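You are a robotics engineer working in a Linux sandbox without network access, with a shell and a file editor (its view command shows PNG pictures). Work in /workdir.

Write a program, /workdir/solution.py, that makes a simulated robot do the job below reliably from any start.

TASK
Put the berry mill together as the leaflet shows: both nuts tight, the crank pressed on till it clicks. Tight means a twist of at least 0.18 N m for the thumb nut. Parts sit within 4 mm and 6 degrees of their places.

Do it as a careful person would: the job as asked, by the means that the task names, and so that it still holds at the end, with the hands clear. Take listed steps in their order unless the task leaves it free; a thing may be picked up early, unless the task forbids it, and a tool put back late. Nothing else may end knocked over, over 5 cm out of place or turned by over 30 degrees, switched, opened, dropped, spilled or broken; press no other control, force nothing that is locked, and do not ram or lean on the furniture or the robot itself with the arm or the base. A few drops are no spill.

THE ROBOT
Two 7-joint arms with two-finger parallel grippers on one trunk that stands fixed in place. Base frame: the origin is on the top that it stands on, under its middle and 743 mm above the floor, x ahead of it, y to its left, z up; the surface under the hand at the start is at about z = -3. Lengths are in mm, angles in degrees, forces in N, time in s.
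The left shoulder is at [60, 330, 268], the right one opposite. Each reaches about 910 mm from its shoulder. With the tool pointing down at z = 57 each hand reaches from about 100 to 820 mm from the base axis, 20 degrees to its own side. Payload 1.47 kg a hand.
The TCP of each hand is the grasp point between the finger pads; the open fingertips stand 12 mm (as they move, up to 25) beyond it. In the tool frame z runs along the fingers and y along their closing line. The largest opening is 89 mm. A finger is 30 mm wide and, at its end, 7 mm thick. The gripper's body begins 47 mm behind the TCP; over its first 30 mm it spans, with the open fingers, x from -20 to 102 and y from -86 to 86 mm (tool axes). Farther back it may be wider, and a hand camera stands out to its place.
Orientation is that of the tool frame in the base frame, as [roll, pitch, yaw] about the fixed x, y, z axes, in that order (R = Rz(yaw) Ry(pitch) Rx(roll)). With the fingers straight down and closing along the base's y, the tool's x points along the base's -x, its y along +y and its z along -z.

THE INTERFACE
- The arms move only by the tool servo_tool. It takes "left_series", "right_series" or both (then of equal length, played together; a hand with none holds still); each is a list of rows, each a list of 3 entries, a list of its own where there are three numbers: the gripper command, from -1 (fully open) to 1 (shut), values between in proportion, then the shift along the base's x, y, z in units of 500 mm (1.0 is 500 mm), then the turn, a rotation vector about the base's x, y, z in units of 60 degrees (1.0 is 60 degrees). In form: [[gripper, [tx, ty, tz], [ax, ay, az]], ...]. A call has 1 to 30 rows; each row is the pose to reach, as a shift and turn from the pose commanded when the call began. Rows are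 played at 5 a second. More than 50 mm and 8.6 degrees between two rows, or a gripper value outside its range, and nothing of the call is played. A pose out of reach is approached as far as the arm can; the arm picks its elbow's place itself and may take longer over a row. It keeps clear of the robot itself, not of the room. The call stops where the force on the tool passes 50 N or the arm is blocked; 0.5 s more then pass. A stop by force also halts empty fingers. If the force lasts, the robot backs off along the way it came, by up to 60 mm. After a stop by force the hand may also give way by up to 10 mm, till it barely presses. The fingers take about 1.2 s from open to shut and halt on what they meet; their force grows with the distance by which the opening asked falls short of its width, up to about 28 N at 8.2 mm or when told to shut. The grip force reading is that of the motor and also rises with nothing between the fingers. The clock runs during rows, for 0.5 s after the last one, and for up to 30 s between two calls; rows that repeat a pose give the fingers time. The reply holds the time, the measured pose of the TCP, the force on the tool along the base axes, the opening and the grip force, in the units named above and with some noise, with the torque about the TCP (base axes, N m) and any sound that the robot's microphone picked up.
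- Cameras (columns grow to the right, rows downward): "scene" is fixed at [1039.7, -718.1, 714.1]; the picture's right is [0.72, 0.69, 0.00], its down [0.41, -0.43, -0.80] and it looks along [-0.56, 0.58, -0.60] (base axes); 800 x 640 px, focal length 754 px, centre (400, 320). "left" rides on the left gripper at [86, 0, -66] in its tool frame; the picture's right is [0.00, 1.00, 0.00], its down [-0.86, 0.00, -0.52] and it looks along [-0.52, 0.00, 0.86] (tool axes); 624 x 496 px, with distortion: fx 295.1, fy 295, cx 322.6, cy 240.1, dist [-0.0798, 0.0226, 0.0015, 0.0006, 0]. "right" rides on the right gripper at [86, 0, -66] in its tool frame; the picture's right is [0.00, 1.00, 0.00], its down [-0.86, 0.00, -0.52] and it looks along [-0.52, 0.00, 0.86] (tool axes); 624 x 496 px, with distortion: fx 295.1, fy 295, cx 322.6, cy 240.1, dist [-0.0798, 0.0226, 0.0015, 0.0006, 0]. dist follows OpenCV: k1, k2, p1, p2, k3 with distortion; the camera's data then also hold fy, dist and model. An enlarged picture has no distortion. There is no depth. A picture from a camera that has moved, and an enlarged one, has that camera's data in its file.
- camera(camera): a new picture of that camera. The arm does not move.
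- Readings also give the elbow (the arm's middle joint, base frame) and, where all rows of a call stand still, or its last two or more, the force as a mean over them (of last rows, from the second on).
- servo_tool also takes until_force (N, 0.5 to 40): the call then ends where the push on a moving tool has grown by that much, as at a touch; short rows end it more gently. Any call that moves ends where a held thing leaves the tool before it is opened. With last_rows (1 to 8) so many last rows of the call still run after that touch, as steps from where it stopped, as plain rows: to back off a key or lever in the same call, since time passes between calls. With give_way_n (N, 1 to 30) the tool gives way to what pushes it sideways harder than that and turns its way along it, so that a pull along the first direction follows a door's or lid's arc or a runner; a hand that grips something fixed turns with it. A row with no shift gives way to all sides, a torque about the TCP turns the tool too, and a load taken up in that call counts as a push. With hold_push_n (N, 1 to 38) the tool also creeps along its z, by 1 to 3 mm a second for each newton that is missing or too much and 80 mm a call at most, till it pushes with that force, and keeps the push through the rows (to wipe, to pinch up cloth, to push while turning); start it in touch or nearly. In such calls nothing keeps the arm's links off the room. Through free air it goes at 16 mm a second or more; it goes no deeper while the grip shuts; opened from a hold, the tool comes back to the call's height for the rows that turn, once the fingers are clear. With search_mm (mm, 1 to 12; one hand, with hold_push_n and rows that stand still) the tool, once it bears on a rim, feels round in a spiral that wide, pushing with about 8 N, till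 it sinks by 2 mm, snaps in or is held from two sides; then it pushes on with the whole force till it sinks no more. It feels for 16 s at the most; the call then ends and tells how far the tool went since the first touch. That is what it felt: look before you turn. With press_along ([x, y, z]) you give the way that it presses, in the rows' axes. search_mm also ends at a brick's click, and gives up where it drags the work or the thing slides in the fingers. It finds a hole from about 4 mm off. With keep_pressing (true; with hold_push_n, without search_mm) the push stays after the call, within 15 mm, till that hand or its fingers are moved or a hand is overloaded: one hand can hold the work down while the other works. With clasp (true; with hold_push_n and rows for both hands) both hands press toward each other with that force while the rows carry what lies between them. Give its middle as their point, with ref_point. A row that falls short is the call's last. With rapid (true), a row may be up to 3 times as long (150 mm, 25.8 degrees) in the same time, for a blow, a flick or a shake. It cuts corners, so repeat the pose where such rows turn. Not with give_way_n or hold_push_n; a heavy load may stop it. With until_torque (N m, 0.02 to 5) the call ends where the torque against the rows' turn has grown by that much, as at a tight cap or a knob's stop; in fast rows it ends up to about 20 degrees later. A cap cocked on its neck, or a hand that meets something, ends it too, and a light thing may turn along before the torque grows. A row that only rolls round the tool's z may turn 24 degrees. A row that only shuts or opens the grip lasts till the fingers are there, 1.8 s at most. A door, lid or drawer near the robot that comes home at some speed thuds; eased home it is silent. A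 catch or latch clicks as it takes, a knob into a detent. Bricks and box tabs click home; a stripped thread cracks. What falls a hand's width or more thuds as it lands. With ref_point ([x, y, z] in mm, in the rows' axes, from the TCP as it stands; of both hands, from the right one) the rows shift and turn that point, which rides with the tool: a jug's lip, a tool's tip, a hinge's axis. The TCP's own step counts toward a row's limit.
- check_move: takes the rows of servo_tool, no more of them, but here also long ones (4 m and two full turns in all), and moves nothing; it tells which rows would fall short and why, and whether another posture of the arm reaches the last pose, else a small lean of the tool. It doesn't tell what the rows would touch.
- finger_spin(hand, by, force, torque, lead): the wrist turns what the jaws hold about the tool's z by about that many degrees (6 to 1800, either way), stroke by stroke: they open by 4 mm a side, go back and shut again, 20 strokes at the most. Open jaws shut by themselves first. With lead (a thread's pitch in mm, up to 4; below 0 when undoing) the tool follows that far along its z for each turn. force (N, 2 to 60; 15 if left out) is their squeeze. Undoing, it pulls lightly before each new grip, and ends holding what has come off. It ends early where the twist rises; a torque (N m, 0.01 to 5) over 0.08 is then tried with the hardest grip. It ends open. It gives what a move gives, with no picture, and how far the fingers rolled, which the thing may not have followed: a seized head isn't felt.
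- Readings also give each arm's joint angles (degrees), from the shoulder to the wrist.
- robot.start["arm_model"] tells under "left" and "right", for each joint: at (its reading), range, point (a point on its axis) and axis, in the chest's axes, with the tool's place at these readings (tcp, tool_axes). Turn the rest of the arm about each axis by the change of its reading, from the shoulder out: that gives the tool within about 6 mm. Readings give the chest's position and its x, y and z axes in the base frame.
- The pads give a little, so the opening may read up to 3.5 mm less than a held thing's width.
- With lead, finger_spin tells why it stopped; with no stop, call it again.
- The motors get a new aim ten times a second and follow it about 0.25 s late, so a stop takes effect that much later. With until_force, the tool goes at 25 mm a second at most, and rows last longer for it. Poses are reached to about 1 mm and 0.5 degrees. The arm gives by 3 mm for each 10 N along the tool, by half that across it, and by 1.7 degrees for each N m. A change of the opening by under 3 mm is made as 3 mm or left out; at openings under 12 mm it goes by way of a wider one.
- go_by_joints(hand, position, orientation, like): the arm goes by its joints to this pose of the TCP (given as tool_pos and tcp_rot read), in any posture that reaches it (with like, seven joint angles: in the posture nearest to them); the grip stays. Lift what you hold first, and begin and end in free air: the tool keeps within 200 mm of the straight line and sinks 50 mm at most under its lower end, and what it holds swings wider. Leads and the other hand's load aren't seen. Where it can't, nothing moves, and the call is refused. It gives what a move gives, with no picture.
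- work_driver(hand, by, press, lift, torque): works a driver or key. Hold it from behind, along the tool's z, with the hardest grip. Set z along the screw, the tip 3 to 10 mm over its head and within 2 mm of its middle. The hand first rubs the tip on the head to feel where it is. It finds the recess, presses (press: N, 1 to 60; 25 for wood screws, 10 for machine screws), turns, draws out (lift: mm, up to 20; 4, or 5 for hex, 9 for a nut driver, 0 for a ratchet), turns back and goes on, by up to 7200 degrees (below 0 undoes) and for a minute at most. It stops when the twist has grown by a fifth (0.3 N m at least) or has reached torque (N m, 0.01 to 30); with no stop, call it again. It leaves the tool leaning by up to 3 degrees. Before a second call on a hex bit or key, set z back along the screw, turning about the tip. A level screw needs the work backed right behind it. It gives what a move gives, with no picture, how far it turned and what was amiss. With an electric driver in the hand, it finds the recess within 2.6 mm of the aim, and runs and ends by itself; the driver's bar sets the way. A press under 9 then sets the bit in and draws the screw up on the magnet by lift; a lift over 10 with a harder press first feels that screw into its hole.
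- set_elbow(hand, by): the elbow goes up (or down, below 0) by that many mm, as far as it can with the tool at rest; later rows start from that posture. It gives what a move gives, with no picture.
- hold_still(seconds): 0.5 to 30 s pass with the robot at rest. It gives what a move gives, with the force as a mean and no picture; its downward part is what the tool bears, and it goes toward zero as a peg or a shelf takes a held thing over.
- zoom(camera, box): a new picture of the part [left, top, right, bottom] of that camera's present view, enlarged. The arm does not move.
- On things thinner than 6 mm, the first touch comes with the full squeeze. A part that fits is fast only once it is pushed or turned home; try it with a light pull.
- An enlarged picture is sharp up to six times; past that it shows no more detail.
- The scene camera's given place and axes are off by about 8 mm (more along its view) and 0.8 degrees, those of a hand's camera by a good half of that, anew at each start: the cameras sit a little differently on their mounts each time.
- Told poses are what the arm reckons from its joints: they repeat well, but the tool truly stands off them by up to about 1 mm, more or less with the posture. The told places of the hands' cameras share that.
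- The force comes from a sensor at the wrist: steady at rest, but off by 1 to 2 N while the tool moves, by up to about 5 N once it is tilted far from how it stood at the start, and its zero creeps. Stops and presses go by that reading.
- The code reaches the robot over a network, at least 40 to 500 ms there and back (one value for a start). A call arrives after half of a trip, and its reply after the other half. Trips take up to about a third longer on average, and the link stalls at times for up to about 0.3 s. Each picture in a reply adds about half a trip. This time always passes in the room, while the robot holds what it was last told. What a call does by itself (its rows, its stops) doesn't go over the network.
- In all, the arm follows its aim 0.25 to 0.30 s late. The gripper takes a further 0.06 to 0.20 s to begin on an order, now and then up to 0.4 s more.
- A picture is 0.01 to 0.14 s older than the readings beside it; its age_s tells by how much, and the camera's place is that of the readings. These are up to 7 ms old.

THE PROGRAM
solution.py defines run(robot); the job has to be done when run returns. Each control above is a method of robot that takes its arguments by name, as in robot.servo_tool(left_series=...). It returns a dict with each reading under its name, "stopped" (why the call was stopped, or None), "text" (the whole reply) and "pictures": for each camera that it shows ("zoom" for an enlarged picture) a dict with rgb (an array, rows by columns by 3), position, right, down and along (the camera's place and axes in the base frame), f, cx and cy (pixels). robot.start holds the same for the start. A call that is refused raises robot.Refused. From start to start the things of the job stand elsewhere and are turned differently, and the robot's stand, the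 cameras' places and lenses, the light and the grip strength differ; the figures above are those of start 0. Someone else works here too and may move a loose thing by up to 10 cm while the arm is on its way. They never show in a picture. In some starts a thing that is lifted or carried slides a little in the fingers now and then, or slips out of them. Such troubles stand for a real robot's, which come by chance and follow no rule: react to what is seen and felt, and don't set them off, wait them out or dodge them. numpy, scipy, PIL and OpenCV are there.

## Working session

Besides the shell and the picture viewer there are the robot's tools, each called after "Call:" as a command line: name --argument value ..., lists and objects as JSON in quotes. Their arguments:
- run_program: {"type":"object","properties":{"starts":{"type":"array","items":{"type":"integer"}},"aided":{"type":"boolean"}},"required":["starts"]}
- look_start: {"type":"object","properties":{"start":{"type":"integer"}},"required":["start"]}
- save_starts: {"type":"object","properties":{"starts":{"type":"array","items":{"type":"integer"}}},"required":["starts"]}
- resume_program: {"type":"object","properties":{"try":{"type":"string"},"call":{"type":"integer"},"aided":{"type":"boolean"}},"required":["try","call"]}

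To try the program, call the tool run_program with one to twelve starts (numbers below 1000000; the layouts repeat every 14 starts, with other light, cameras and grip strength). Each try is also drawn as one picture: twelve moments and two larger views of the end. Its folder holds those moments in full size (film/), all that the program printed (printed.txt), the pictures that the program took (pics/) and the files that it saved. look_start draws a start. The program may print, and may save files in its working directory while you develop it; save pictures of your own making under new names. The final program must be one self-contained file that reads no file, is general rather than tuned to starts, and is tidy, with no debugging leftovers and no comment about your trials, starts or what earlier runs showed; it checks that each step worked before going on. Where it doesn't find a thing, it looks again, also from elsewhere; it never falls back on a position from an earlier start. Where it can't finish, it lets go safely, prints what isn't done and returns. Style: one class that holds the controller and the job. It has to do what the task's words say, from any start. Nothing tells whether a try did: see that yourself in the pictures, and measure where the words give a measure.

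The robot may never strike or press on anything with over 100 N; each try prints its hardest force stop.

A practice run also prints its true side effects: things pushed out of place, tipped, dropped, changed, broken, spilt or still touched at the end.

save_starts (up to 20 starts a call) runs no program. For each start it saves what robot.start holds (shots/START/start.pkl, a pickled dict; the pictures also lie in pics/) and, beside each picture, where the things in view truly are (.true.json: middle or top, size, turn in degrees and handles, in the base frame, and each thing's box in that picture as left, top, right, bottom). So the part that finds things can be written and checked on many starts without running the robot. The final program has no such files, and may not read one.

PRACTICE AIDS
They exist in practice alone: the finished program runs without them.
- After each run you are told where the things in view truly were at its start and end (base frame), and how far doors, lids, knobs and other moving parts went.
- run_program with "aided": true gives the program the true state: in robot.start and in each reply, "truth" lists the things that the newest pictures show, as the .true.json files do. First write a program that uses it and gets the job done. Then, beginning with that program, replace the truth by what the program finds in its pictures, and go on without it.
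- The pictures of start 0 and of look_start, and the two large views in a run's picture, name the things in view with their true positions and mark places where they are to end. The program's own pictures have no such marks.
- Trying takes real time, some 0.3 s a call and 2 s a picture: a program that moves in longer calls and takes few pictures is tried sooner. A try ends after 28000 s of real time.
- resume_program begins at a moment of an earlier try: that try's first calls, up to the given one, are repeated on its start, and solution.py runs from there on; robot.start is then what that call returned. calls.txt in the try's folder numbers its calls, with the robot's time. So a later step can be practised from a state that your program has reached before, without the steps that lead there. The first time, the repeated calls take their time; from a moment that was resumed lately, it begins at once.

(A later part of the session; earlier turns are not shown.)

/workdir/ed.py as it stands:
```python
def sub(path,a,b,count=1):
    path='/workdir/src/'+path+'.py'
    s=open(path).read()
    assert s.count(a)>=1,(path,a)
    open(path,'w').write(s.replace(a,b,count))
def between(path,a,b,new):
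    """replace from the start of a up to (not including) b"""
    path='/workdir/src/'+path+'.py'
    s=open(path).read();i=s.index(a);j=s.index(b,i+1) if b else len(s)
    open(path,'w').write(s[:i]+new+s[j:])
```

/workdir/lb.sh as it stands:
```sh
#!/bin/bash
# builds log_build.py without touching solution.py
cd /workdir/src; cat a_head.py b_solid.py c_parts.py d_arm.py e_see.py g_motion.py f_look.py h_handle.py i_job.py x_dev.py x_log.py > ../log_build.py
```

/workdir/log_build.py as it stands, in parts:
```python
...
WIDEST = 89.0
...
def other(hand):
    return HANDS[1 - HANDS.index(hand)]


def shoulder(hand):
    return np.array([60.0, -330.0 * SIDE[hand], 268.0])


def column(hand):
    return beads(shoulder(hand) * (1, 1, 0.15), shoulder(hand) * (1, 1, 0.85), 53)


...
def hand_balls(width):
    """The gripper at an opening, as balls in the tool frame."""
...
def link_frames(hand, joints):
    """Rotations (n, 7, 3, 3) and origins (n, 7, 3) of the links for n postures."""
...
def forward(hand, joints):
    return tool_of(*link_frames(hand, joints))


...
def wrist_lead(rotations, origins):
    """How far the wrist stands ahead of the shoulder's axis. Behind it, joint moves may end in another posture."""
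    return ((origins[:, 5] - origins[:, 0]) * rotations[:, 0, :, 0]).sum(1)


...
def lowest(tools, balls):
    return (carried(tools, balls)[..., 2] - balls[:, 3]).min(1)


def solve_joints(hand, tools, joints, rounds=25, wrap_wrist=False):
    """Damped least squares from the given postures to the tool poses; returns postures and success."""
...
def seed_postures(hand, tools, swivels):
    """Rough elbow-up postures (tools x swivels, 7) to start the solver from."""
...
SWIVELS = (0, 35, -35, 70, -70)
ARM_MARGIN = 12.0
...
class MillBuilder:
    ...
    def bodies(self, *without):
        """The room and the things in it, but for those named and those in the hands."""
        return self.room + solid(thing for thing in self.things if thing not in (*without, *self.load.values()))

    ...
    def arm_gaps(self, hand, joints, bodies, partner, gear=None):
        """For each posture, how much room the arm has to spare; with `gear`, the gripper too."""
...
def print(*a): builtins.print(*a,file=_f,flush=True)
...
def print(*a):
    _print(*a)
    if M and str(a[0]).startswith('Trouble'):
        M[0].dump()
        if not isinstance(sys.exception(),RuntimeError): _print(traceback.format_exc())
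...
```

```bash
cd /workdir && cat src/g_motion.py
```

```text
# -------------------------------------------------------------------- job

CAMERAS = (*HANDS, "scene")
SWIVELS = (0, 35, -35, 70, -70)
ARM_MARGIN = 12.0
MOST_ROWS = 30
FALLS_SHORT = "the tool falls short"
HARDEST = 5.5  # the cost of a step beyond which the frame is better moved
NUT_TORQUE = 0.3  # N m, well over the 0.18 that counts as tight
OVERVIEWS = [(150, -170), (450, -330), (720, -150)]
FURTHER_OVERVIEWS = [(600, -560), (200, -580), (450, -30), (20, -120), (900, -200)]
STEEP_DIPS, LOW_DIPS = (70, 55, 40), (55, 70, 40)  # angles below level to look at, the liked one first
SURE, FAIRLY_SURE, STILL_THERE = 0.55, 0.4, 0.3  # how well edges and colours have to suit a thing
SLIPS = [turn(Y, angle) for angle in (0, 6, -6, 13, -13)] + [shift(x=6), shift(x=-6), shift(z=6)]


def cheapest(ways):
    return sorted(ways, key=lambda way: way.cost)


def solid(things):
    return [(thing.shape, thing.place) for thing in things]


class MillBuilder:
    """Controls the two arms and puts the mill together. A step that fails raises RuntimeError."""

    def __init__(self, robot):
        self.robot, self.now = robot, dict(robot.start)
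        self.mishaps = (RuntimeError, ValueError, robot.Refused)
        self.opening = {hand: self.width(hand) for hand in HANDS}
        self.aim = {hand: self.tool(hand) for hand in HANDS}
        self.load = {hand: None for hand in HANDS}
        self.rest, self.first_figure = {}, np.vstack([self.figure(hand) for hand in HANDS])
        self.things, self.room = [], []
        self.table, self.scale = 0.0, USUAL_SCALE
        self.frame = self.outline = self.leaflet = self.wall = None
        self.views, self.floor = [], 285.0
        self.mounts = {camera: np.eye(4) for camera in CAMERAS}
        self.tints = {camera: [] for camera in CAMERAS}
        self.way_out = {hand: [] for hand in HANDS}
        self.out_of_reach = {hand: [] for hand in HANDS}
        self.heard, self.keep_clear = [], []
        self.random = np.random.default_rng(0)

    # ---------------------------------------------------------- readings

    def call(self, control, **arguments):
        reply = getattr(self.robot, control)(**arguments)
        self.now.update(reply)
        self.heard += [line for line in reply["text"].splitlines() if line.startswith("heard")]
        for hand, thing in self.load.items():
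            if thing:
                thing.place = self.tool(hand) @ thing.hold
                if "left the tool" in (reply.get("stopped") or ""):
                    self.aim[hand] = self.tool(hand)
                    self.feel_hold(hand)
                    raise RuntimeError(f"the {thing.kind.name} slid in the fingers")
        return reply

    def feel_hold(self, hand):
        """Breaks off if the fingers have closed too far to be holding their part."""
        thing = self.load[hand]
        if self.width(hand) < max(thing.grip.width * self.scale - 6, 0.3):
            self.miss(thing, "has slipped out of the fingers")

    def miss(self, thing, how):
        """Notes that a thing has to be looked for again, first on what is beneath it, and breaks off the step."""
        self.load = {hand: None if load is thing else load for hand, load in self.load.items()}
        middle = apply(thing.place, thing.shape.middle)
        ground = middle[2] - cast(self.bodies(thing), middle, -Z[None])[0][0]
        thing.place = moved(thing.place, min(max(ground, self.table) - bottom(thing.shape, thing.place), 0) * Z)
        thing.lost = True
        raise RuntimeError(f"the {thing.kind.name} {how}")

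    def tool(self, hand):
        rotation = Rotation.from_euler("xyz", self.now[hand + "_tcp_rot"], degrees=True)
        return pose(self.now[hand + "_tool_pos"], rotation.as_matrix())

    def joints(self, hand):
        return np.array(self.now[hand + "_joint angles"])

    def width(self, hand):
        return self.now[hand + "_grip_width"]

    def force(self, hand):
        return np.array(self.now[hand + "_force"])

    def unloaded(self, hand):
        """Where the tool would stand if nothing pushed it."""
        tool = self.tool(hand)
        return tool @ pose(-(self.force(hand) @ tool[:3, :3]) * (0.15, 0.15, 0.3))

    # -------------------------------------------------- what is in the way

    def bodies(self, *without):
        """The room and the things in it, but for those named and those in the hands."""
        return self.room + solid(thing for thing in self.things if thing not in (*without, *self.load.values()))

    def scenery(self, *without):
        """What may hide something in a picture."""
        return self.room[1:] + solid(thing for thing in self.things if thing not in without and not thing.lost)

    def mill(self):
        """The frame and the parts that sit in it."""
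        return [thing for thing in self.things if thing.seat is not None]

    def loose(self):
        return [thing for thing in self.things if thing.seat is None and thing.kind.seats]

    def gear(self, hand):
        """The gripper and what it holds, as balls in the tool frame."""
        balls, load = hand_balls(self.width(hand)), self.load[hand]
        if load:
            points = apply(load.hold, skin(load.shape))
            balls = np.vstack([balls, np.c_[points, np.full(len(points), 2.0)]])
        return balls

    def figure(self, hand, joints=None, loaded=True):
        """An arm with its column and gripper, as balls in the base frame."""
        frames = link_frames(hand, self.joints(hand) if joints is None else joints)
        gear = self.gear(hand) if loaded else hand_balls(self.width(hand))
        tool = self.tool(hand)[None] if joints is None else tool_of(*frames)
        return np.vstack([column(hand), np.c_[arm_centres(hand, *frames)[0], ARM_BALLS[:, 3]],
                          np.c_[carried(tool, gear)[0], gear[:, 3]]])

    def arm_gaps(self, hand, joints, bodies, partner, gear=None):
        """For each posture, how much room the arm has to spare; with `gear`, the gripper too."""
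        frames = link_frames(hand, joints)
        arm, radii = arm_centres(hand, *frames), ARM_BALLS[:, 3]
        balls = hand_balls(WIDEST) if gear is None else gear
        ends, own, fore = carried(tool_of(*frames), balls), column(hand), ARM_LINKS >= 3
        gaps = [body_gaps(arm[:, ARM_LINKS > 0], radii[ARM_LINKS > 0], bodies) - ARM_MARGIN,
                ball_gaps(arm, radii, partner[:, :3], partner[:, 3]) - ARM_MARGIN,
                ball_gaps(ends, balls[:, 3], partner[:, :3], partner[:, 3]) - ARM_MARGIN,
                ball_gaps(ends, balls[:, 3], own[:, :3], own[:, 3]) - ARM_MARGIN,
                ball_gaps(arm[:, fore], radii[fore], own[:, :3], own[:, 3]) - ARM_MARGIN,
                ball_gaps(ends, balls[:, 3], arm[:, ARM_LINKS < 4], radii[ARM_LINKS < 4]) - ARM_MARGIN,
                ball_gaps(arm[:, ARM_LINKS > 3], radii[ARM_LINKS > 3],
                          arm[:, ARM_LINKS < 2], radii[ARM_LINKS < 2]) - ARM_MARGIN]
        gaps.append(wrist_lead(*frames) - ARM_MARGIN)
        if gear is not None:
            gaps.append(body_gaps(ends, balls[:, 3], bodies))
        return np.min(gaps, axis=0)

    def postures(self, hand, chains, bodies, partner=None):
        """For chains of tool poses (n, steps, 4, 4): costs (inf where none fits) and the postures along them."""
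        partner = self.figure(other(hand), self.rest.get(other(hand))) if partner is None else partner
        tools = np.repeat(chains, len(SWIVELS), axis=0)
        found, costs = np.zeros((*tools.shape[:2], 7)), np.zeros(len(tools))
        alive = np.arange(len(tools))
        joints = seed_postures(hand, chains[:, 0], SWIVELS) if len(tools) else None
        for step in range(tools.shape[1]):
            if len(alive):
                joints, solved = solve_joints(hand, tools[alive, step], joints, wrap_wrist=step == 0)
                alive, joints = alive[solved], joints[solved]
            if len(alive):
                gaps = self.arm_gaps(hand, joints, bodies, partner)
                costs[alive] = np.maximum(costs[alive], awkwardness(joints) + tightness(gaps))
                found[alive, step] = joints
                alive, joints = alive[gaps > 0], joints[gaps > 0]
        costs = np.where(np.isin(np.arange(len(tools)), alive), costs, np.inf).reshape(-1, len(SWIVELS))
        best = np.arange(len(chains)) * len(SWIVELS) + costs.argmin(1)
        return costs.min(1), found[best]

    # ------------------------------------------------------------ moving

    def glide(self, hand, *poses, speed=120.0, wait=1, **options):
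        """Moves the tool along straight lines at about `speed` mm a second; returns why it was stopped, if it was."""
        command, steps = float(np.clip(1 - 2 * self.opening[hand] / WIDEST, -1, 1)), []
        for last, goal in zip((self.aim[hand], *poses), poses):
            distance, angle = apart(last, goal)
            count = int(max(distance, angle * 6) / (speed / 5)) + 1
            steps += [blend(last, goal, number / count) for number in range(1, count + 1)]
        steps += steps[-1:] * wait
        for first in range(0, len(steps), MOST_ROWS):
            some = steps[first:first + MOST_ROWS]
            rows = [[command, (step[:3] / 500).tolist(), (step[3:] / 60).tolist()]
                    for step in (gap(self.aim[hand], each) for each in some)]
            stopped = self.call("servo_tool", **{hand + "_series": rows}, **options)["stopped"]
            if not (stopped or "hold_push_n" in options) and apart(self.unloaded(hand), some[-1])[0] > 10:
                stopped = FALLS_SHORT
                self.out_of_reach[hand].append(steps[-1])
            self.aim[hand] = self.unloaded(hand) if stopped or "hold_push_n" in options else some[-1]
            if stopped:
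                return stopped
        return None

    def touch(self, hand, goal, speed=25.0, force=3.0):
        """Moves the tool toward the goal; tells whether it met something, twice in the same place."""
        last = None
        while self.glide(hand, goal, speed=speed if last is None else min(speed, 12), until_force=force):
            if last is not None and apart(last, self.aim[hand])[0] < 1.5:
                return True
            last = self.aim[hand]
        return False

    def set_grip(self, hand, opening):
        if abs(opening - self.opening[hand]) > 0.5:
            self.opening[hand] = float(np.clip(opening, 0, WIDEST))
            self.glide(hand, self.aim[hand], wait=3 + int(abs(self.width(hand) - opening) / 14))

    def route(self, hand, goal):
        """Postures by which the arm gets to the goal posture through free air, or None."""
        start, bodies, gear = self.joints(hand), self.bodies(), self.gear(hand)
        partner = self.figure(other(hand))
        ends = np.array([start, goal])
        need = np.minimum(self.arm_gaps(hand, ends, bodies, partner, gear) - 2, 22)
        upright = forward(hand, ends)[:, 2, 2].max() + (0.2 if self.load[hand] else 1.0)
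        floor = min(self.floor, lowest(forward(hand, ends), gear).min()) - 8

        def free(joints):
            aside = np.linalg.norm((joints[:, None] - ends) * JOINT_WEIGHTS, axis=2)
            wanted = np.minimum((need + 1.5 * aside).min(1), np.maximum(need.min(), 0) + 22).clip(None, 22)
            tools = forward(hand, joints)
            return ((self.arm_gaps(hand, joints, bodies, partner, gear) >= np.minimum(wanted, eager))
                    & (tools[:, 2, 2] <= upright) & (lowest(tools, gear) > floor))

        for count, spread, links, eager in ((0, 0, 0, 22), (50, 14, 0, 22), (120, 25, 5, 12), (300, 45, 8, 4)):
            between = start + self.random.uniform(-0.1, 1.1, (count, 1)).clip(0, 1) * (goal - start)
            between += self.random.normal(0, spread, (count, 7)) * (1, 0.7, 0.7, 0.7, 0.4, 0.5, 1)
            between += self.random.uniform(0, 35, (count, 2)) @ [(0, -1, 0, 0, 0, 1, 0), (0, 0, 0, -1, 0, 1, 0)]
            between = np.vstack([between.clip(LOWEST, HIGHEST), escapes(hand, ends, count // 5, self.random)])
            path = shortest_path(np.vstack([ends, between[free(between)]]) if count else ends, links, free)
            if path is not None:
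                return path if len(path) < 4 else shortest_path(np.vstack([ends, path[1:-1]]), len(path), free)
        return None

    def swing(self, hand, goal):
        """One joint move. Where the robot will not make it, the tool is led along the same way."""
        tool = forward(hand, goal)[0]
        angles = Rotation.from_matrix(tool[:3, :3]).as_euler("xyz", degrees=True)
        try:
            stopped = self.call("go_by_joints", hand=hand, position=tool[:3, 3].tolist(),
                                orientation=angles.tolist(), like=goal.tolist())["stopped"]
            self.aim[hand] = self.tool(hand)
        except self.robot.Refused:
            stopped = self.glide(hand, *forward(hand, np.linspace(self.joints(hand), goal, 7)[1:]), speed=180)
        if stopped:
            reached = self.toward_wall(self.figure(hand))
            if "leant on" in self.now["text"] and reached > -45:
                self.set_wall(reached - 3)
            raise RuntimeError(f"the {hand} arm was stopped on its way ({stopped})")

    def travel(self, hand, goal, needed=True):
        """Brings the arm to a posture through free air; tells whether there is a way, unless one is needed."""
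        self.withdraw(hand)
        for _ in range(3):
            path = self.route(hand, goal)
            if path is None:
                break
            for posture in (end for start, stop in zip(path, path[1:]) for end in legs(hand, start, stop)):
                self.swing(hand, posture)
                if np.abs(self.joints(hand) - posture).max() > 12:
                    break
            else:
                return True
        there = max(apart(self.tool(hand), forward(hand, goal)[0])) < 5
        if needed and not there:
            raise RuntimeError(f"the {hand} arm finds no free way")
        return there

    def choose_rest(self, hand):
        """A folded posture in which the arm leaves the table to the other one."""
        folds = np.array([(heading, lift, 0, elbow, 0, 180 - elbow - lift, 0) for heading in range(-100, 91, 10)
                          for lift, elbow in ((-50, 150), (-50, 125), (-30, 100), (-20, 80), (-5, 60))], float)
        gaps = self.arm_gaps(hand, folds, self.bodies(), column(other(hand)), hand_balls(WIDEST))
        inward, low = np.clip(folds[:, 0] / 60 + 0.6, 0, 1), np.maximum(620 - forward(hand, folds)[:, 2, 3], 0)
        worth = np.minimum(gaps, 22) - np.abs(folds[:, 0] + 70) / 30 + folds[:, 3] / 20 - inward * low / 30
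        worth += np.minimum(-apply(inverse(self.wall), forward(hand, folds)[:, :3, 3])[:, 1], 220) / 15
        self.rest[hand] = folds[worth.argmax()]

    def parked(self, hand):
        return np.abs(self.joints(hand) - self.rest[hand]).max() < 8

    def make_way_for(self, hand):
        """Parks the other arm."""
        if not self.parked(other(hand)):
            self.travel(other(hand), self.rest[other(hand)])

    def withdraw(self, hand):
        """Leads the tool back into free air by the way that was noted when it went in."""
        poses, self.way_out[hand] = self.way_out[hand], self.way_out[hand][-1:]
        if poses:
            self.glide(hand, *poses, speed=80)
        self.way_out[hand] = []

    def begin(self, ways, alone=True):
        """Brings a hand to the start of the first of the ways that it can get to; returns that way."""
        barred = []
        for way in ways:
            if len(barred) < 5 and all(np.abs(way.joints[0] - each).max() > 25 for each in barred):
                if alone:
                    self.make_way_for(way.hand)
                self.withdraw(way.hand)
                if not self.load[way.hand]:
                    self.set_grip(way.hand, way.opening)
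                if self.travel(way.hand, way.joints[0], needed=False):
                    return way
                barred.append(way.joints[0])
        raise RuntimeError("no hand finds a free way to the work")
```

```bash
cd /workdir && grep -E "^ \. (50[89]|51[0-9]|52[0-9]) |^51[57] " runs/064_start3138/dev.txt | cut -c1-200; grep -E "^ *(51[2-8])" runs/064_start3138/calls.txt | cut -c1-400; sed -n 1,135p src/d_arm.py
```

```text
 . 508 go_by   l [157.0, 25.7, 304.3] F [0.2, -0.3, -0.4] w 88.3 q [69, -46, 19, 149, -20, 63, -56]  
 . 509 go_by   l [59.5, 138.7, 166.4] F [0.3, -0.3, 0.4] w 88.3 q [86, -45, 11, 162, 1, 75, -92]  
 . 510 go_by   l [18.8, 158.2, 175.6] F [0.2, 0.0, 0.3] w 88.3 q [92, -48, 25, 161, 3, 80, -50]  
 . 511 go_by   l [-86.5, 116.4, 203.1] F [-0.1, -0.1, 0.4] w 88.3 q [102, -44, 22, 155, 12, 69, -66]  
 . 512 go_by   l [-191.9, 88.6, 175.1] F [0.2, -0.4, -0.2] w 88.3 q [102, -21, 34, 143, 10, 58, -52]  
 . 514 go_by   l [-287.1, 191.9, 536.4] F [0.0, -0.3, 0.0] w 88.3 q [50, 36, 157, 107, -61, 105, 58] DEV121 
515 REFUSED go_by_joints it found no way there; nothing moved [-177.   -0.  296.] [ 58.  21.  91. 102. -32. 103.  43.]
 . 516 servo   l [-177.3, 0.2, 297.1] F [-0.1, -0.1, 0.0] w 88.3 q [22, -4, 112, 104, -15, 94, 26]  
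517 REFUSED go_by_joints it found no way there; nothing moved [ 156. -143.  361.] [ 80.  -8.  -0. 107.  -4.  71.  21.]
 . 518 servo   l [-99.1, -68.7, 308.5] F [0.3, -0.4, 0.1] w 88.3 q [-4, -86, 53, 99, 57, 120, -34]  
 . 523 servo   l [-96.7, -64.0, 331.3] F [0.0, -0.3, 0.4] w 88.3 q [-10, -91, 44, 98, 62, 128, -42]  
 . 528 servo   l [-96.7, -64.0, 331.1] F [-0.2, -0.1, 0.3] w 88.3 q [-10, -91, 44, 98, 62, 128, -42]  
512 944.1 s zoom
513 949.5 s go_by_joints
514 954.3 s servo_tool
515 957.8 s servo_tool
516 958.0 s zoom
517 958.2 s zoom
518 958.4 s zoom
# -------------------------------------------------------------------- arms

SIDE = {"left": -1.0, "right": 1.0}
LINKS = np.array([(0, 0, 0), (0, 0, 0), (0, 0, 293), (52.5, 0, 0), (-77.5, 0, 342.5), (0, 0, 0), (-76, 0, 97)])
TOOL_LENGTH = 149.8
WRIST, FULL_STRETCH = 247.0, 722.0  # the wrist lies so far behind the TCP, and at most so far from the shoulder
LOWEST = np.array([-167.0, -108, -167, 30, -167, -86, -167])
HIGHEST = np.array([167.0, 110, 167, 174, 167, 168, 167])
JOINT_WEIGHTS = np.array([1.0, 1.0, 0.7, 0.7, 0.4, 0.4, 0.2])
WIDEST = 89.0
CAMERA_MOUNT = pose((86, 0, -66), np.array([[0, -0.8552, -0.5183], [1, 0, 0], [0, -0.5183, 0.8552]]))
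# The right arm's links as capsules (link, one end, other end, radius); the left is its mirror image.
CAPSULES = [
    (0, (0, -15, 0), (0, 80, 0), 53), (1, (0, 85, 0), (0, 75, 125), 49), (1, (0, 60, 130), (0, 0, 135), 51),
    (1, (0, 0, 170), (0, 0, 210), 48), (2, (15, 5, -50), (52, 15, 0), 49), (2, (52, -25, 0), (52, -62, 0), 47),
    (3, (-20, -65, 20), (-77, -65, 85), 44), (3, (-77, -30, 88), (-77, 0, 90), 45),
    (3, (-77, 0, 125), (-77, 0, 200), 44), (4, (0, -30, -110), (0, -60, -75), 36),
    (4, (0, -60, -40), (0, -58, 0), 39), (5, (0, -20, 0), (0, 15, 0), 45), (5, (-40, 0, 10), (-76, 0, 0), 45),
    (5, (-76, 0, 30), (-76, 0, 55), 43)]


def beads(a, b, radius, spacing=35):
    """Balls (x, y, z, radius) strung from a to b."""
    count = int(np.ceil(np.linalg.norm(np.subtract(a, b)) / spacing)) + 1
    return np.c_[np.linspace(a, b, count), np.full(count, radius)]


ARM_BALLS = np.vstack([beads(a, b, radius) for _, a, b, radius in CAPSULES])
ARM_LINKS = np.concatenate([[link] * len(beads(a, b, radius)) for link, a, b, radius in CAPSULES])


def other(hand):
    return HANDS[1 - HANDS.index(hand)]


def shoulder(hand):
    return np.array([60.0, -330.0 * SIDE[hand], 268.0])


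def column(hand):
    return beads(shoulder(hand) * (1, 1, 0.15), shoulder(hand) * (1, 1, 0.85), 53)


def fingertip(width):
    """How far the fingertips stand beyond the TCP at an opening."""
    return np.sqrt(56.0 ** 2 - (width / 2 - 7.5) ** 2) - 30.0


def hand_balls(width):
    """The gripper at an opening, as balls in the tool frame."""
    tip, pad = fingertip(width), width / 2
    knuckle = [np.interp(width, (0, 44, WIDEST), values) for values in ((44, 64, 77), (-43, -51, -68))]
    half = [(x, pad + 3.5, tip - 3.5, 3.5) for x in (-12.5, -4, 4, 12.5)]
    half += [(x, pad + 7, tip - back, 7) for x in (-9, 9) for back in (15, 27, 39)]
    half += [(x, pad + 12, tip - 46, 9) for x in (-6, 6)]
    half += [(0, pad + 24, tip - 57, 9), (0, *knuckle, 9)]
    half += [(x, y, -60, 14) for x in (-12, 12) for y in (12, 38)]
    half += [(0, 23, -92, 31), (0, 16, -130, 38), (0, 44, -169, 13), (-44, 6, -94, 17), (-44, 6, -112, 17)]
    centre = [(0, 0, -166, 41), (94, 0, -84, 21), (72, 0, -100, 9), (55, 0, -112, 9)]
    return np.vstack([half, np.array(half) * (1, -1, 1, 1), centre])


def link_frames(hand, joints):
    """Rotations (n, 7, 3, 3) and origins (n, 7, 3) of the links for n postures."""
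    angles = np.radians(np.atleast_2d(joints))
    rotations, origins = np.empty((len(angles), 7, 3, 3)), np.empty((len(angles), 7, 3))
    rotation, origin = np.tile(np.eye(3), (len(angles), 1, 1)), shoulder(hand)
    for i in range(7):
        origin = origin + rotation @ LINKS[i]
        a, b, angle = (2, 0, angles[:, i]) if i % 2 else (0, 1, angles[:, i] * SIDE[hand])
        cos, sin = np.cos(angle)[:, None], np.sin(angle)[:, None]
        rotation[:, :, a], rotation[:, :, b] = (cos * rotation[:, :, a] + sin * rotation[:, :, b],
                                                cos * rotation[:, :, b] - sin * rotation[:, :, a])
        rotations[:, i], origins[:, i] = rotation, origin
    return rotations, origins


def tool_of(rotations, origins):
    tools = np.tile(np.eye(4), (len(origins), 1, 1))
    tools[:, :3, :3] = rotations[:, 6] * (-1, -1, 1)
    tools[:, :3, 3] = origins[:, 6] + TOOL_LENGTH * rotations[:, 6, :, 2]
    return tools


def forward(hand, joints):
    return tool_of(*link_frames(hand, joints))


def arm_centres(hand, rotations, origins):
    local = ARM_BALLS[:, :3] * (1, SIDE[hand], 1)
    return np.einsum("nbij,bj->nbi", rotations[:, ARM_LINKS], local) + origins[:, ARM_LINKS]


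def wrist_lead(rotations, origins):
    """How far the wrist stands ahead of the shoulder's axis. Behind it, joint moves may end in another posture."""
    return ((origins[:, 5] - origins[:, 0]) * rotations[:, 0, :, 0]).sum(1)


def carried(tools, balls):
    """Centres (n, balls, 3) of tool-frame balls at n tool poses."""
    return balls[:, :3] @ tools[:, :3, :3].transpose(0, 2, 1) + tools[:, None, :3, 3]


def lowest(tools, balls):
    return (carried(tools, balls)[..., 2] - balls[:, 3]).min(1)


def solve_joints(hand, tools, joints, rounds=25, wrap_wrist=False):
    """Damped least squares from the given postures to the tool poses; returns postures and success."""
    joints = np.array(joints, float)
    done, active = np.zeros(len(joints), bool), np.arange(len(joints))
    for _ in range(rounds):
        rotations, origins = link_frames(hand, joints[active])
        now, goal = tool_of(rotations, origins), tools[active]
        spin = Rotation.from_matrix(goal[:, :3, :3] @ now[:, :3, :3].transpose(0, 2, 1)).as_rotvec()
        error = np.c_[goal[:, :3, 3] - now[:, :3, 3], 250 * spin]
        there = np.linalg.norm(error, axis=1) < 0.3
        done[active[there]] = True
        if there.all():
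            break
        axes = np.stack([rotations[:, i, :, 1] if i % 2 else rotations[:, i, :, 2] * SIDE[hand]
                         for i in range(7)], 1)
        rates = np.concatenate([np.cross(axes, now[:, None, :3, 3] - origins), 250 * axes], 2)[~there]
        active, error = active[~there], error[~there]
        normal = rates.transpose(0, 2, 1) @ rates + 60 * np.eye(6)
        step = np.degrees(rates @ np.linalg.solve(normal, error[..., None]))[..., 0]
        ahead = joints[active] + step / np.maximum(1, np.abs(step).max(1, keepdims=True) / 25)
        if wrap_wrist:
            ahead[:, 6] = wrap(ahead[:, 6])
        joints[active] = np.clip(ahead, LOWEST, HIGHEST)
    return joints, done


def seed_postures(hand, tools, swivels):
    """Rough elbow-up postures (tools x swivels, 7) to start the solver from."""
```

```bash
cd /workdir; sed -n 135,245p src/d_arm.py; grep -n "DEV" src/x_log.py src/x_dev.py | cut -c1-400
```

```text
    """Rough elbow-up postures (tools x swivels, 7) to start the solver from."""
    wrist = tools[:, :3, 3] - WRIST * tools[:, :3, 2] - shoulder(hand)
    heading = np.degrees(np.arctan2(wrist[:, 1], wrist[:, 0])) * SIDE[hand]
    out = np.maximum(np.hypot(wrist[:, 0], wrist[:, 1]) - 70, 60)
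    span = np.clip(np.hypot(out, wrist[:, 2]), 200, 640)
    elbow = np.degrees(np.arccos((span ** 2 - 297.7 ** 2 - 351.2 ** 2) / (2 * 297.7 * 351.2))) + 22.9
    lift = np.degrees(np.arctan2(out, wrist[:, 2])
                      - np.arccos((297.7 ** 2 + span ** 2 - 351.2 ** 2) / (2 * 297.7 * span))) - 10.2
    seeds = np.zeros((len(tools), len(swivels), 7))
    seeds[..., 0], seeds[..., 2] = heading[:, None] + swivels, -np.asarray(swivels)
    seeds[..., 1], seeds[..., 3] = lift[:, None], elbow[:, None]
    seeds = seeds.reshape(-1, 7)
    rest = (link_frames(hand, seeds)[0][:, 3].transpose(0, 2, 1)
            @ (np.repeat(tools[:, :3, :3], len(swivels), 0) * (-1, -1, 1)))
    seeds[:, 4] = np.degrees(np.arctan2(rest[:, 1, 2], rest[:, 0, 2])) * SIDE[hand]
    seeds[:, 5] = np.degrees(np.arccos(np.clip(rest[:, 2, 2], -1, 1)))
    seeds[:, 6] = np.degrees(np.arctan2(rest[:, 2, 1], -rest[:, 2, 0])) * SIDE[hand]
    folded = np.abs(seeds[:, 4]) > 120
    seeds[folded, 4:] = wrap(seeds[folded, 4:] * (1, -1, 1) + (180, 0, 180))
    return np.clip(seeds, LOWEST, HIGHEST)


def legs(hand, start, goal):
    """Postures that cut a joint move into pieces in which the tool keeps near a straight line and
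    makes less than half a turn."""
    if np.abs(goal - start).max() < 0.5:
        return []
    tools = forward(hand, np.linspace(start, goal, 9))
    places = tools[:, :3, 3]
    if (np.linalg.norm(places - np.linspace(places[0], places[-1], 9), axis=1).max() < 110
            and places[:, 2].min() > min(places[0, 2], places[-1, 2]) - 25
            and sum(apart(a, b)[1] for a, b in zip(tools, tools[1:])) < 160):
        return [goal]
    return legs(hand, start, (start + goal) / 2) + legs(hand, (start + goal) / 2, goal)


def escapes(hand, postures, count, random):
    """Postures in which the tool stands somewhere above or ahead of where it does in the given ones."""
    seeds = np.repeat(postures, count, axis=0)
    if not count:
        return seeds
    tools = forward(hand, seeds)
    tools[:, :3, 3] += random.uniform((-40, -120, 0), (220, 120, 260), (len(seeds), 3)) * random.random((len(seeds), 1))
    found, solved = solve_joints(hand, tools, seeds)
    return found[solved]


def shortest_path(nodes, links, free):
    """The shortest way from the first posture to the second, or None. Those two are linked to all the others,
    and each other to so many of its nearest; free(postures) tells where the arm may be."""
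    lengths = np.linalg.norm((nodes[:, None] - nodes) * JOINT_WEIGHTS, axis=2)
    linked = lengths.argsort(1).argsort(1) <= links
    linked[:2] = True
    a, b = np.nonzero(np.triu(linked | linked.T, 1))
    for parts in 2 ** np.arange(1, 9):
        shares = np.arange(1, parts, 2)[:, None] / parts
        coarse = np.flatnonzero(np.abs((nodes[a] - nodes[b]) * JOINT_WEIGHTS).sum(1) > 2 * parts)
        good = np.ones(len(a), bool)
        for some in np.array_split(coarse, len(coarse) * parts // 800 + 1) if len(coarse) else ():
            tests = nodes[a[some], None] * shares + nodes[b[some], None] * (1 - shares)
            good[some] = free(tests.reshape(-1, 7)).reshape(len(some), -1).all(1)
        a, b = a[good], b[good]
    graph = np.zeros_like(lengths)
    graph[a, b] = lengths[a, b] + 6
    before, path = csgraph.dijkstra(graph, directed=False, indices=0, return_predecessors=True)[1], [1]
    while path[-1] > 0:
        path.append(before[path[-1]])
    return nodes[path[::-1]] if path[-1] == 0 else None


def tightness(room):
    """The cost of having only so much room to spare."""
    return np.interp(room, (0, 12, 28), (5, 1.2, 0))


def awkwardness(joints):
    """A cost that grows near joint ends and singular postures and with a swivelled elbow."""
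    to_end = np.minimum(joints - LOWEST, HIGHEST - joints)
    near_end = np.clip(1 - to_end / (15, 15, 15, 15, 15, 15, 25), 0, 1) ** 2
    straight_wrist = np.clip(1 - np.abs(joints[..., 5]) / 25, 0, 1)
    return (2 * near_end.sum(-1) + 2 * straight_wrist + (joints[..., 2] / 110) ** 2
            + (joints[..., 4] / 110) ** 2 + (joints[..., 6] / 240) ** 2 + (joints[..., 5] < 0))


def fixtures(table):
    """The table top, the arms' foot plates and the pole between the arms, as bodies."""
    solids = [box((-3000, 3000), (-3000, 3000), (table - 200, table), TABLE)]
    feet = [solid for y in (-330, 330) for solid in (
        box((-7, 127), (y - 67, y + 67), (table, 4), ROBOT), rod(2, (60, y), 65, 0, 16, ROBOT, 12),
        box((-45, 60), (y - 32, y + 32), (15, 75), ROBOT))]
    stand = [rod(2, (0, 0), 50, table, 48, ROBOT, 12), rod(2, (0, 0), 36, 48, 75, ROBOT, 12),
             box((-112, 52), (-29, 29), (72, 92), ROBOT)]
    pole = build([rod(2, (0, 0), 28, -10, 620, ROBOT, 8), box((-70, 70), (-80, 80), (600, 760), ROBOT)])
    return [(build(group), np.eye(4)) for group in (solids, feet[:3], feet[3:], stand)] + [
        (pole, shift(z=90) @ turn(Y, -13.7))]


def facing_down(heading, tilt=0.0):
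    """Tool rotation with the fingers down and the camera looking along the heading, tilted that way."""
    return turn(Z, heading) @ turn(Y, 180 - tilt)


def looking_at(target, distance, heading, dip):
    """The tool pose whose camera sees the target in its middle, `dip` degrees below level."""
    tool = facing_down(heading, 58.8 - dip)
    camera = tool @ CAMERA_MOUNT
    return moved(tool, np.asarray(target, float) - distance * camera[:3, 2] - camera[:3, 3])


src/x_log.py:15:        print(' .',s.ncall,control[:5],{a[:7]:(np.round(b,1).tolist() if isinstance(b,list) else b) for a,b in k.items() if 'series' not in a and a not in('position','orientation','like','hand')} or '','STOP' if r['stopped'] else '',h[0],r[h+'_tool_pos'],'F',r[h+'_force'],'w',r[h+'_grip_width'],'q',np.round(r[h+'_joint angles']).astype(int).tolist(),'DEV%d'%np.abs(s.joints(h)-k['li
```

```bash
cd /workdir && grep -hE "DEV([3-9][0-9]|1[0-9][0-9]|2[0-9][0-9]|3[0-9][0-9])" -B1 runs/0[56]*/dev.txt | grep -v '^--' | sed -E 's/F \[[^]]*\] w [0-9.]+ //; s/, /,/g' | cut -c1-130 | tail -60; grep -c go_by runs/0[56]*/dev.txt | awk -F: '{s+=$2;n++} END{print s,n}'
```

```text
check_hold #13 pan ok moved 1.1 0.8 sup [0.5,0.73,0.77,0.59,0.4,0.14] agr [0.99 0.54] err [-0.5  1.1 -1. ] yaw 0.3 tilt 0
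 . 88 go_by  STOP r [499.2,123.2,308.2] q [40,32,15,62,-16,85,-90] DEV64 ['heard: thud','stopped (right hand): the held thing left
check_hold #13 pan ok moved 0.7 0.3 sup [0.32,0.56,0.61,0.51,0.21,0.2] agr [0.94 0.56] err [-0.6  0.2 -0.3] yaw -0.1 tilt 0
 . 91 go_by  STOP r [435.1,-30.5,222.6] q [33,1,7,117,-3,60,-28] DEV85 ['stopped (right hand): the held thing left the tool']
 . 188 go_by   l [367.3,-12.3,382.3] q [29,-3,18,94,1,88,29] DEV17 
 . 189 go_by   l [163.7,-100.5,160.0] q [43,0,34,129,0,51,61] DEV33 
check_hold #81 nut ok moved 1.0 0.9 sup [0.94,0.46,0.44,0.34,0.41,0.42] agr [0.93 0.97] err [-0.6  0.5 -1.2] yaw -21.0 tilt 0
 . 306 go_by  STOP l [633.1,282.6,193.6] q [4,21,1,95,0,63,20] DEV71 ['heard: thud','stopped (left hand): the held thing left the 
check_hold #55 cap ok moved 1.4 0.2 sup [0.55,0.65,0.6,0.66,0.69,0.05] agr [0.98 0.98] err [-0.1 -1.  -1.1] yaw -0.1 tilt 0
 . 203 go_by  STOP r [410.0,-23.5,191.6] q [52,2,-11,121,1,58,-64] DEV41 ['heard: thud','stopped (right hand): the held thing left
 . 208 go_by   r [28.6,-112.8,407.8] q [95,-55,2,131,1,94,-37]  
 . 209 go_by   r [-142.4,-225.2,541.0] q [133,-32,25,92,164,-86,-131] DEV172 
 . 302 go_by   r [485.2,-235.4,588.4] q [5,-4,1,64,12,104,74]  
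 . 303 go_by   r [47.4,-299.4,683.9] q [15,-46,-21,67,40,142,64] DEV32 
check_hold #64 nut ok moved 0.8 0.2 sup [0.94,0.42,0.3,0.46,0.35,0.31] agr [0.96 0.97] err [-0.  -0.4  0.3] yaw 15.4 tilt 0
 . 224 go_by  STOP r [541.0,-48.2,202.7] q [28,18,2,99,-1,63,-27] DEV60 ['heard: thud','stopped (right hand): the held thing left 
check_hold #55 cap ok moved 2.1 0.9 sup [0.59,0.66,0.64,0.7,0.36,0.15] agr [0.98 0.99] err [-1.9 -0.8 -1.3] yaw -0.1 tilt 0
 . 196 go_by  STOP r [317.2,73.5,189.6] q [61,4,-4,119,1,57,-12] DEV34 ['heard: thud','stopped (right hand): the held thing left t
 . 472 go_by   l [228.7,28.1,763.2] q [46,-36,10,87,-4,66,-107]  
 . 473 go_by   l [-36.1,178.8,828.6] q [111,-49,20,84,-40,81,-125] DEV35 
 . 136 go_by   l [367.6,-12.3,382.7] q [30,-3,18,95,1,88,30] DEV17 
 . 137 go_by   l [165.3,-100.6,160.2] q [43,0,33,129,0,51,61] DEV33 
check_hold #72 cap ok moved 1.7 0.2 sup [0.67,0.6,0.67,0.97,0.24,0.23] agr [0.99 0.98] err [ 1.   0.3 -1. ] yaw 0.7 tilt 0
 . 258 go_by  STOP l [-5.6,119.9,199.9] q [149,-46,-25,154,-26,84,-16] DEV48 ['heard: thud','stopped (left hand): the held thing l
check_hold #146 crank ok moved 0.7 0.5 sup [0.8,0.62,0.88,0.69,0.73,0.75] agr [0.89 0.97] err [ 1.4 -0.6  0. ] yaw 0.0 tilt 90
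 . 529 go_by  STOP r [552.5,-531.0,141.3] q [-1,10,-22,126,14,30,-24] DEV101 ['stopped (right hand): the held thing left the tool'
 . 456 servo   l [336.1,64.6,241.4] q [43,-5,2,118,-2,82,-3]  
 . 457 go_by   l [276.7,-4.1,265.2] q [53,1,13,109,-14,90,-97] DEV39 
 . 217 go_by   l [15.4,158.7,709.7] q [85,-39,-1,71,15,113,-42]  
 . 218 go_by   l [-253.5,170.8,748.5] q [63,-52,17,87,66,91,-106] DEV31 
 . 324 go_by   l [104.6,421.4,463.5] q [-79,-62,-10,121,14,121,-39]  
 . 325 go_by  STOP l [29.9,164.1,462.8] q [75,-65,13,124,4,103,44] DEV107 ['the left forearm leant on something,up to 99 N','harde
close #145 cap [(0.11,0),(0.08,2),(0.09,1),(0.09,1)] err [-588.1  197.4 -107. ] yaw -12.3 tilt 16
 . 514 go_by   l [-287.1,191.9,536.4] q [50,36,157,107,-61,105,58] DEV121 
5834 48
```

```bash
cd /workdir && export OMP_NUM_THREADS=1 OPENBLAS_NUM_THREADS=1; ./lb.sh; cat > t118.py <<'E'
import numpy as np
np.set_printoptions(suppress=True,precision=0,linewidth=150)
exec(open('log_build.py').read())
q=np.array([50,36,157,107,-61,105,58.]);T=forward('left',q)
s=np.array([102,-21,34,143,10,58,-52.])
j,ok=solve_joints('left',T,s[None],rounds=80);print(j,ok,wrist_lead(*link_frames('left',j)),wrist_lead(*link_frames('left',s)),wrist_lead(*link_frames('left',q)))
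for qq in (s,q):
    print(link_frames('left',qq)[1][0,[3,5]]-shoulder('left'))
se=seed_postures('left',T,SWIVELS);j,ok=solve_joints('left',np.repeat(T,5,0),se,wrap_wrist=True);print(j,ok,wrist_lead(*link_frames('left',j)))
for qq in ([22,-4,112,104,-15,94,26],[-4,-86,53,99,57,120,-34],[-10,-91,44,98,62,128,-42]):
    print(wrist_lead(*link_frames('left',np.array(qq,float))),link_frames('left',np.array(qq,float))[1][0,[3,4,6]])
E
python t118.py; grep -n "^close #14[3-6]\|^guess" runs/064_start3138/dev.txt | tail -5 | cut -c1-200
```

```text
[[ 92. -61.  38. 112.  23.  75.  -5.]] [ True] [-58.] [224.] [-143.]
[[ -15.   69.  289.]
 [-222. -182.  157.]]
[[  70. -115.  265.]
 [-212.    8.  434.]]
[[-167.  -31.   -4.  109.  -46.   89.   48.]
 [-140.  -34.  -19.  108.  -57.  100.   56.]
 [-167.  -31.   -4.  109.  -46.   89.   48.]
 [-125.  -37.  -25.  107.  -63.  108.   59.]
 [-166.  -31.   -5.  109.  -46.   90.   49.]] [ True  True  True  True  True] [210. 169. 210. 128. 210.]
[-171.] [[   5.  300.  559.]
 [-238.   47.  542.]
 [-242.   -5.  431.]]
[-298.] [[-226.  268.  320.]
 [-215.  -12.  532.]
 [-148.  -74.  450.]]
[-327.] [[-223.  243.  301.]
 [-214.   -2.  552.]
 [-143.  -64.  472.]]
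499:close #143 cap [(0.43, 2), (0.33, 1), (0.33, 1), (0.31, 0)] err [-183.5  165.2 -107. ] yaw -36.6 tilt 16
507:close #145 cap [(0.11, 0), (0.08, 2), (0.09, 1), (0.09, 1)] err [-588.1  197.4 -107. ] yaw -12.3 tilt 16
```

```bash
cd /workdir && grep -nE "^(sight #[0-9]+ frame|Trouble|CHAOS|check_hold)" runs/064_start3140/dev.txt | sed -E 's/sup \[[^]]*\] //' | cut -c1-140 | head -50
```

```text
68:check_hold #13 pan ok moved 2.1 1.1 agr [0.59 0.41] err [-0.3 -0.3 -1.4] yaw 0.4 tilt 0
73:CHAOS pan
76:Trouble: the pan was dropped.
127:check_hold #27 pan ok moved 4.9 1.0 agr [0.65 0.38] err [-1.9 -1.1 -1.3] yaw -0.8 tilt 18
131:sight #28 frame ok moved 0.0 0.0 agr [0.15 0.02] err [ 7.3 -2.1 -0.7] yaw 2.5 tilt 0
132:check_hold #29 pan ok moved 3.5 0.6 agr [0.67 0.37] err [0.6 0.3 0.5] yaw -0.1 tilt 0
134:sight #30 frame ok moved 0.0 0.0 agr [0.33 0.03] err [ 7.3 -2.1 -0.7] yaw 2.5 tilt 0
135:check_hold #31 pan ok moved 0.5 0.3 agr [0.7  0.38] err [1.1 0.6 1.5] yaw 0.2 tilt 1
141:sight #32 frame ok moved 0.0 0.0 agr [0.37 0.03] err [ 7.3 -2.1 -0.7] yaw 2.5 tilt 0
142:check_hold #33 pan ok moved 0.4 0.2 agr [0.71 0.37] err [1.1 0.1 1. ] yaw -0.2 tilt 1
148:sight #34 frame ok moved 0.0 0.0 agr [0.42 0.03] err [ 7.3 -3.1 -0.7] yaw 2.5 tilt 0
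149:check_hold #35 pan ok moved 0.7 0.1 agr [0.71 0.37] err [1.  0.4 1.2] yaw -0.2 tilt 1
155:sight #36 frame ok moved 0.0 0.0 agr [0.43 0.03] err [ 7.3 -3.1 -0.7] yaw 2.5 tilt 0
156:check_hold #37 pan ok moved 0.5 0.2 agr [0.7  0.37] err [1.2 0.3 0.8] yaw 0.2 tilt 1
162:sight #38 frame ok moved 0.0 0.0 agr [0.36 0.04] err [ 7.3 -3.1 -0.7] yaw 2.5 tilt 0
163:check_hold #39 pan ok moved 0.3 0.2 agr [0.71 0.37] err [0.7 0.7 1.4] yaw -0.3 tilt 1
168:Trouble: the pan does not go into its seat.
191:check_hold #45 pan ok moved 1.4 0.9 agr [0.73 0.36] err [ 0.4  1.5 -0.6] yaw -0.3 tilt 0
194:sight #46 frame ok moved 0.0 0.0 agr [0.3  0.02] err [ 7.3 -3.1 -0.7] yaw 2.5 tilt 0
195:check_hold #47 pan ok moved 1.5 0.2 agr [0.68 0.39] err [0.7 0.5 0.5] yaw 0.5 tilt 1
197:sight #48 frame ok moved 0.0 0.0 agr [0.37 0.03] err [ 7.3 -3.1 -0.7] yaw 2.5 tilt 0
198:check_hold #49 pan ok moved 0.7 0.1 agr [0.66 0.37] err [0.5 0.3 0.7] yaw 0.5 tilt 1
204:sight #50 frame ok moved 0.0 0.0 agr [0.35 0.03] err [ 7.3 -3.1 -0.7] yaw 2.5 tilt 0
205:check_hold #51 pan ok moved 0.4 0.1 agr [0.71 0.35] err [0.4 0.7 0.7] yaw 0.4 tilt 1
211:sight #52 frame ok moved 0.0 0.0 agr [0.31 0.03] err [ 7.3 -3.1 -0.7] yaw 2.5 tilt 0
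212:check_hold #53 pan ok moved 0.5 0.2 agr [0.73 0.34] err [0.1 0.8 1.2] yaw -0.1 tilt 1
218:sight #54 frame ok moved 0.0 0.0 agr [0.35 0.03] err [ 7.3 -3.1 -0.7] yaw 2.5 tilt 0
219:check_hold #55 pan ok moved 1.1 0.7 agr [0.75 0.32] err [0.3 0.6 0.4] yaw 0.4 tilt 1
225:sight #56 frame ok moved 0.0 0.0 agr [0.29 0.04] err [ 7.3 -3.1 -0.7] yaw 2.5 tilt 0
226:check_hold #57 pan ok moved 0.7 0.8 agr [0.72 0.35] err [0.9 0.5 1. ] yaw 0.4 tilt 1
231:Trouble: the pan does not go into its seat.
254:check_hold #63 pan ok moved 0.6 0.8 agr [0.68 0.37] err [ 0.3  1.3 -0.3] yaw -0.4 tilt 1
257:sight #64 frame ok moved 0.0 0.0 agr [0.18 0.02] err [ 7.3 -3.1 -0.7] yaw 2.5 tilt 0
258:check_hold #65 pan ok moved 0.8 0.7 agr [0.67 0.38] err [0.6 0.7 0.1] yaw 0.5 tilt 1
260:sight #66 frame ok moved 0.0 0.0 agr [0.43 0.03] err [ 7.3 -3.1 -0.7] yaw 2.5 tilt 0
261:check_hold #67 pan ok moved 0.8 0.2 agr [0.67 0.36] err [ 0.2  0.6 -0.3] yaw 0.5 tilt 1
267:sight #68 frame ok moved 0.0 0.0 agr [0.33 0.03] err [ 7.3 -3.1 -0.7] yaw 2.5 tilt 0
268:check_hold #69 pan ok moved 1.1 0.8 agr [0.7  0.35] err [1.1 0.4 0.5] yaw 0.3 tilt 1
274:sight #70 frame ok moved 0.0 0.0 agr [0.31 0.04] err [ 7.3 -4.1 -0.7] yaw 2.5 tilt 0
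275:check_hold #71 pan ok moved 2.5 1.8 agr [0.76 0.37] err [0.9 0.3 1.6] yaw 0.4 tilt 3
281:sight #72 frame ok moved 0.0 0.0 agr [0.46 0.04] err [ 7.3 -4.1 -0.7] yaw 2.5 tilt 0
282:check_hold #73 pan ok moved 0.5 0.2 agr [0.68 0.37] err [ 0.8 -0.   0.7] yaw -0.2 tilt 1
288:sight #74 frame ok moved 0.0 0.0 agr [0.41 0.05] err [ 7.3 -4.1 -0.7] yaw 2.5 tilt 0
289:check_hold #75 pan ok moved 0.5 0.1 agr [0.69 0.36] err [0.8 0.6 0.6] yaw -0.1 tilt 1
294:Trouble: the pan does not go into its seat.
299:Trouble: the pan has slipped out of the fingers.
317:check_hold #82 pan ok moved 1.8 1.1 agr [0.65 0.39] err [-0.1  0.9 -0.8] yaw 0.5 tilt 0
320:sight #83 frame ok moved 0.0 0.0 agr [0.12 0.02] err [ 7.3 -4.1 -0.7] yaw 2.5 tilt 0
321:check_hold #84 pan ok moved 2.6 0.6 agr [0.67 0.38] err [0.5 0.  0.5] yaw -0.0 tilt 1
323:sight #85 frame ok moved 0.0 0.0 agr [0.34 0.04] err [ 7.3 -4.1 -0.7] yaw 2.5 tilt 0
```

```bash
cd /workdir && python - <<'E'
from ed import *
sub('d_arm','''def wrist_lead(rotations, origins):
    """How far the wrist stands ahead of the shoulder's axis. Behind it, joint moves may end in another posture."""
    return''','''def wrist_lead(hand, joints):
    """How far the wrist stands ahead of the shoulder's axis. Behind it, joint moves may end in another posture."""
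    rotations, origins = link_frames(hand, joints)
    return''')
sub('g_motion','''        gaps.append(wrist_lead(*frames) - ARM_MARGIN)
''','')
sub('g_motion','''                gaps = self.arm_gaps(hand, joints, bodies, partner)
''','''                gaps = np.minimum(self.arm_gaps(hand, joints, bodies, partner), wrist_lead(hand, joints) - ARM_MARGIN)
''')
sub('g_motion','''        floor = min(self.floor, lowest(forward(hand, ends), gear).min()) - 8
''','''        floor = min(self.floor, lowest(forward(hand, ends), gear).min()) - 8
        ahead = min(30, wrist_lead(hand, ends).min() - 8)
''')
sub('g_motion','''                    & (tools[:, 2, 2] <= upright) & (lowest(tools, gear) > floor))''','''                    & (tools[:, 2, 2] <= upright) & (lowest(tools, gear) > floor) & (wrist_lead(hand, joints) > ahead))''')
sub('g_motion','''        gaps = self.arm_gaps(hand, folds, self.bodies(), column(other(hand)), hand_balls(WIDEST))
''','''        folds = folds[wrist_lead(hand, folds) > 30]
        gaps = self.arm_gaps(hand, folds, self.bodies(), column(other(hand)), hand_balls(WIDEST))
''')
E
export OMP_NUM_THREADS=1; ./lb.sh; python - <<'E'
import numpy as np
exec(open('/workdir/log_build.py').read())
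f=np.array([(0,l,0,e,0,180-e-l,0) for l,e in ((-50, 150), (-50, 125), (-30, 100), (-20, 80), (-5, 60))],float)
print(wrist_lead('left',f))
E
grep -n "\.seats" src/[a-i]_*.py | grep -v "kind.seats" | cut -c1-170
```

```text
[160.04971685 120.06644718 194.30449521 206.98566139 262.87099038]
src/c_parts.py:169:STEPS = [(PAN, PAN.seats), (SHORT_ROLLER, SHORT_ROLLER.seats), (LONG_ROLLER, LONG_ROLLER.seats),
src/c_parts.py:170:         (CAP, CAP.seats[:1]), (CAP, CAP.seats[1:]), (NUT, NUT.seats[:1]), (NUT, NUT.seats[1:]),
src/c_parts.py:171:         (HOPPER, HOPPER.seats), (CRANK, CRANK.seats)]
src/f_look.py:312:        if thing.seats and np.linalg.norm((last - self.frame.place)[:2, 3]) < 110:
src/f_look.py:419:        meant = frame.place @ self.sized(thing.seats[len(thing.seats) // 2])
src/f_look.py:427:            goal = max((frame.place @ self.sized(seat) for seat in thing.seats), key=lambda goal: sum(
src/h_handle.py:215:            if thing.kind is NUT and thing.seats:
src/i_job.py:194:        part, self.load[hand].seats = self.load[hand], seats
src/i_job.py:223:        if nut.lost or nut.seat[2, 3] > nut.seats[0][2, 3] + 4:
src/i_job.py:228:        part = next((part for part in self.mill() if part.seats is seats), None) or self.put_in(kind, seats)
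```

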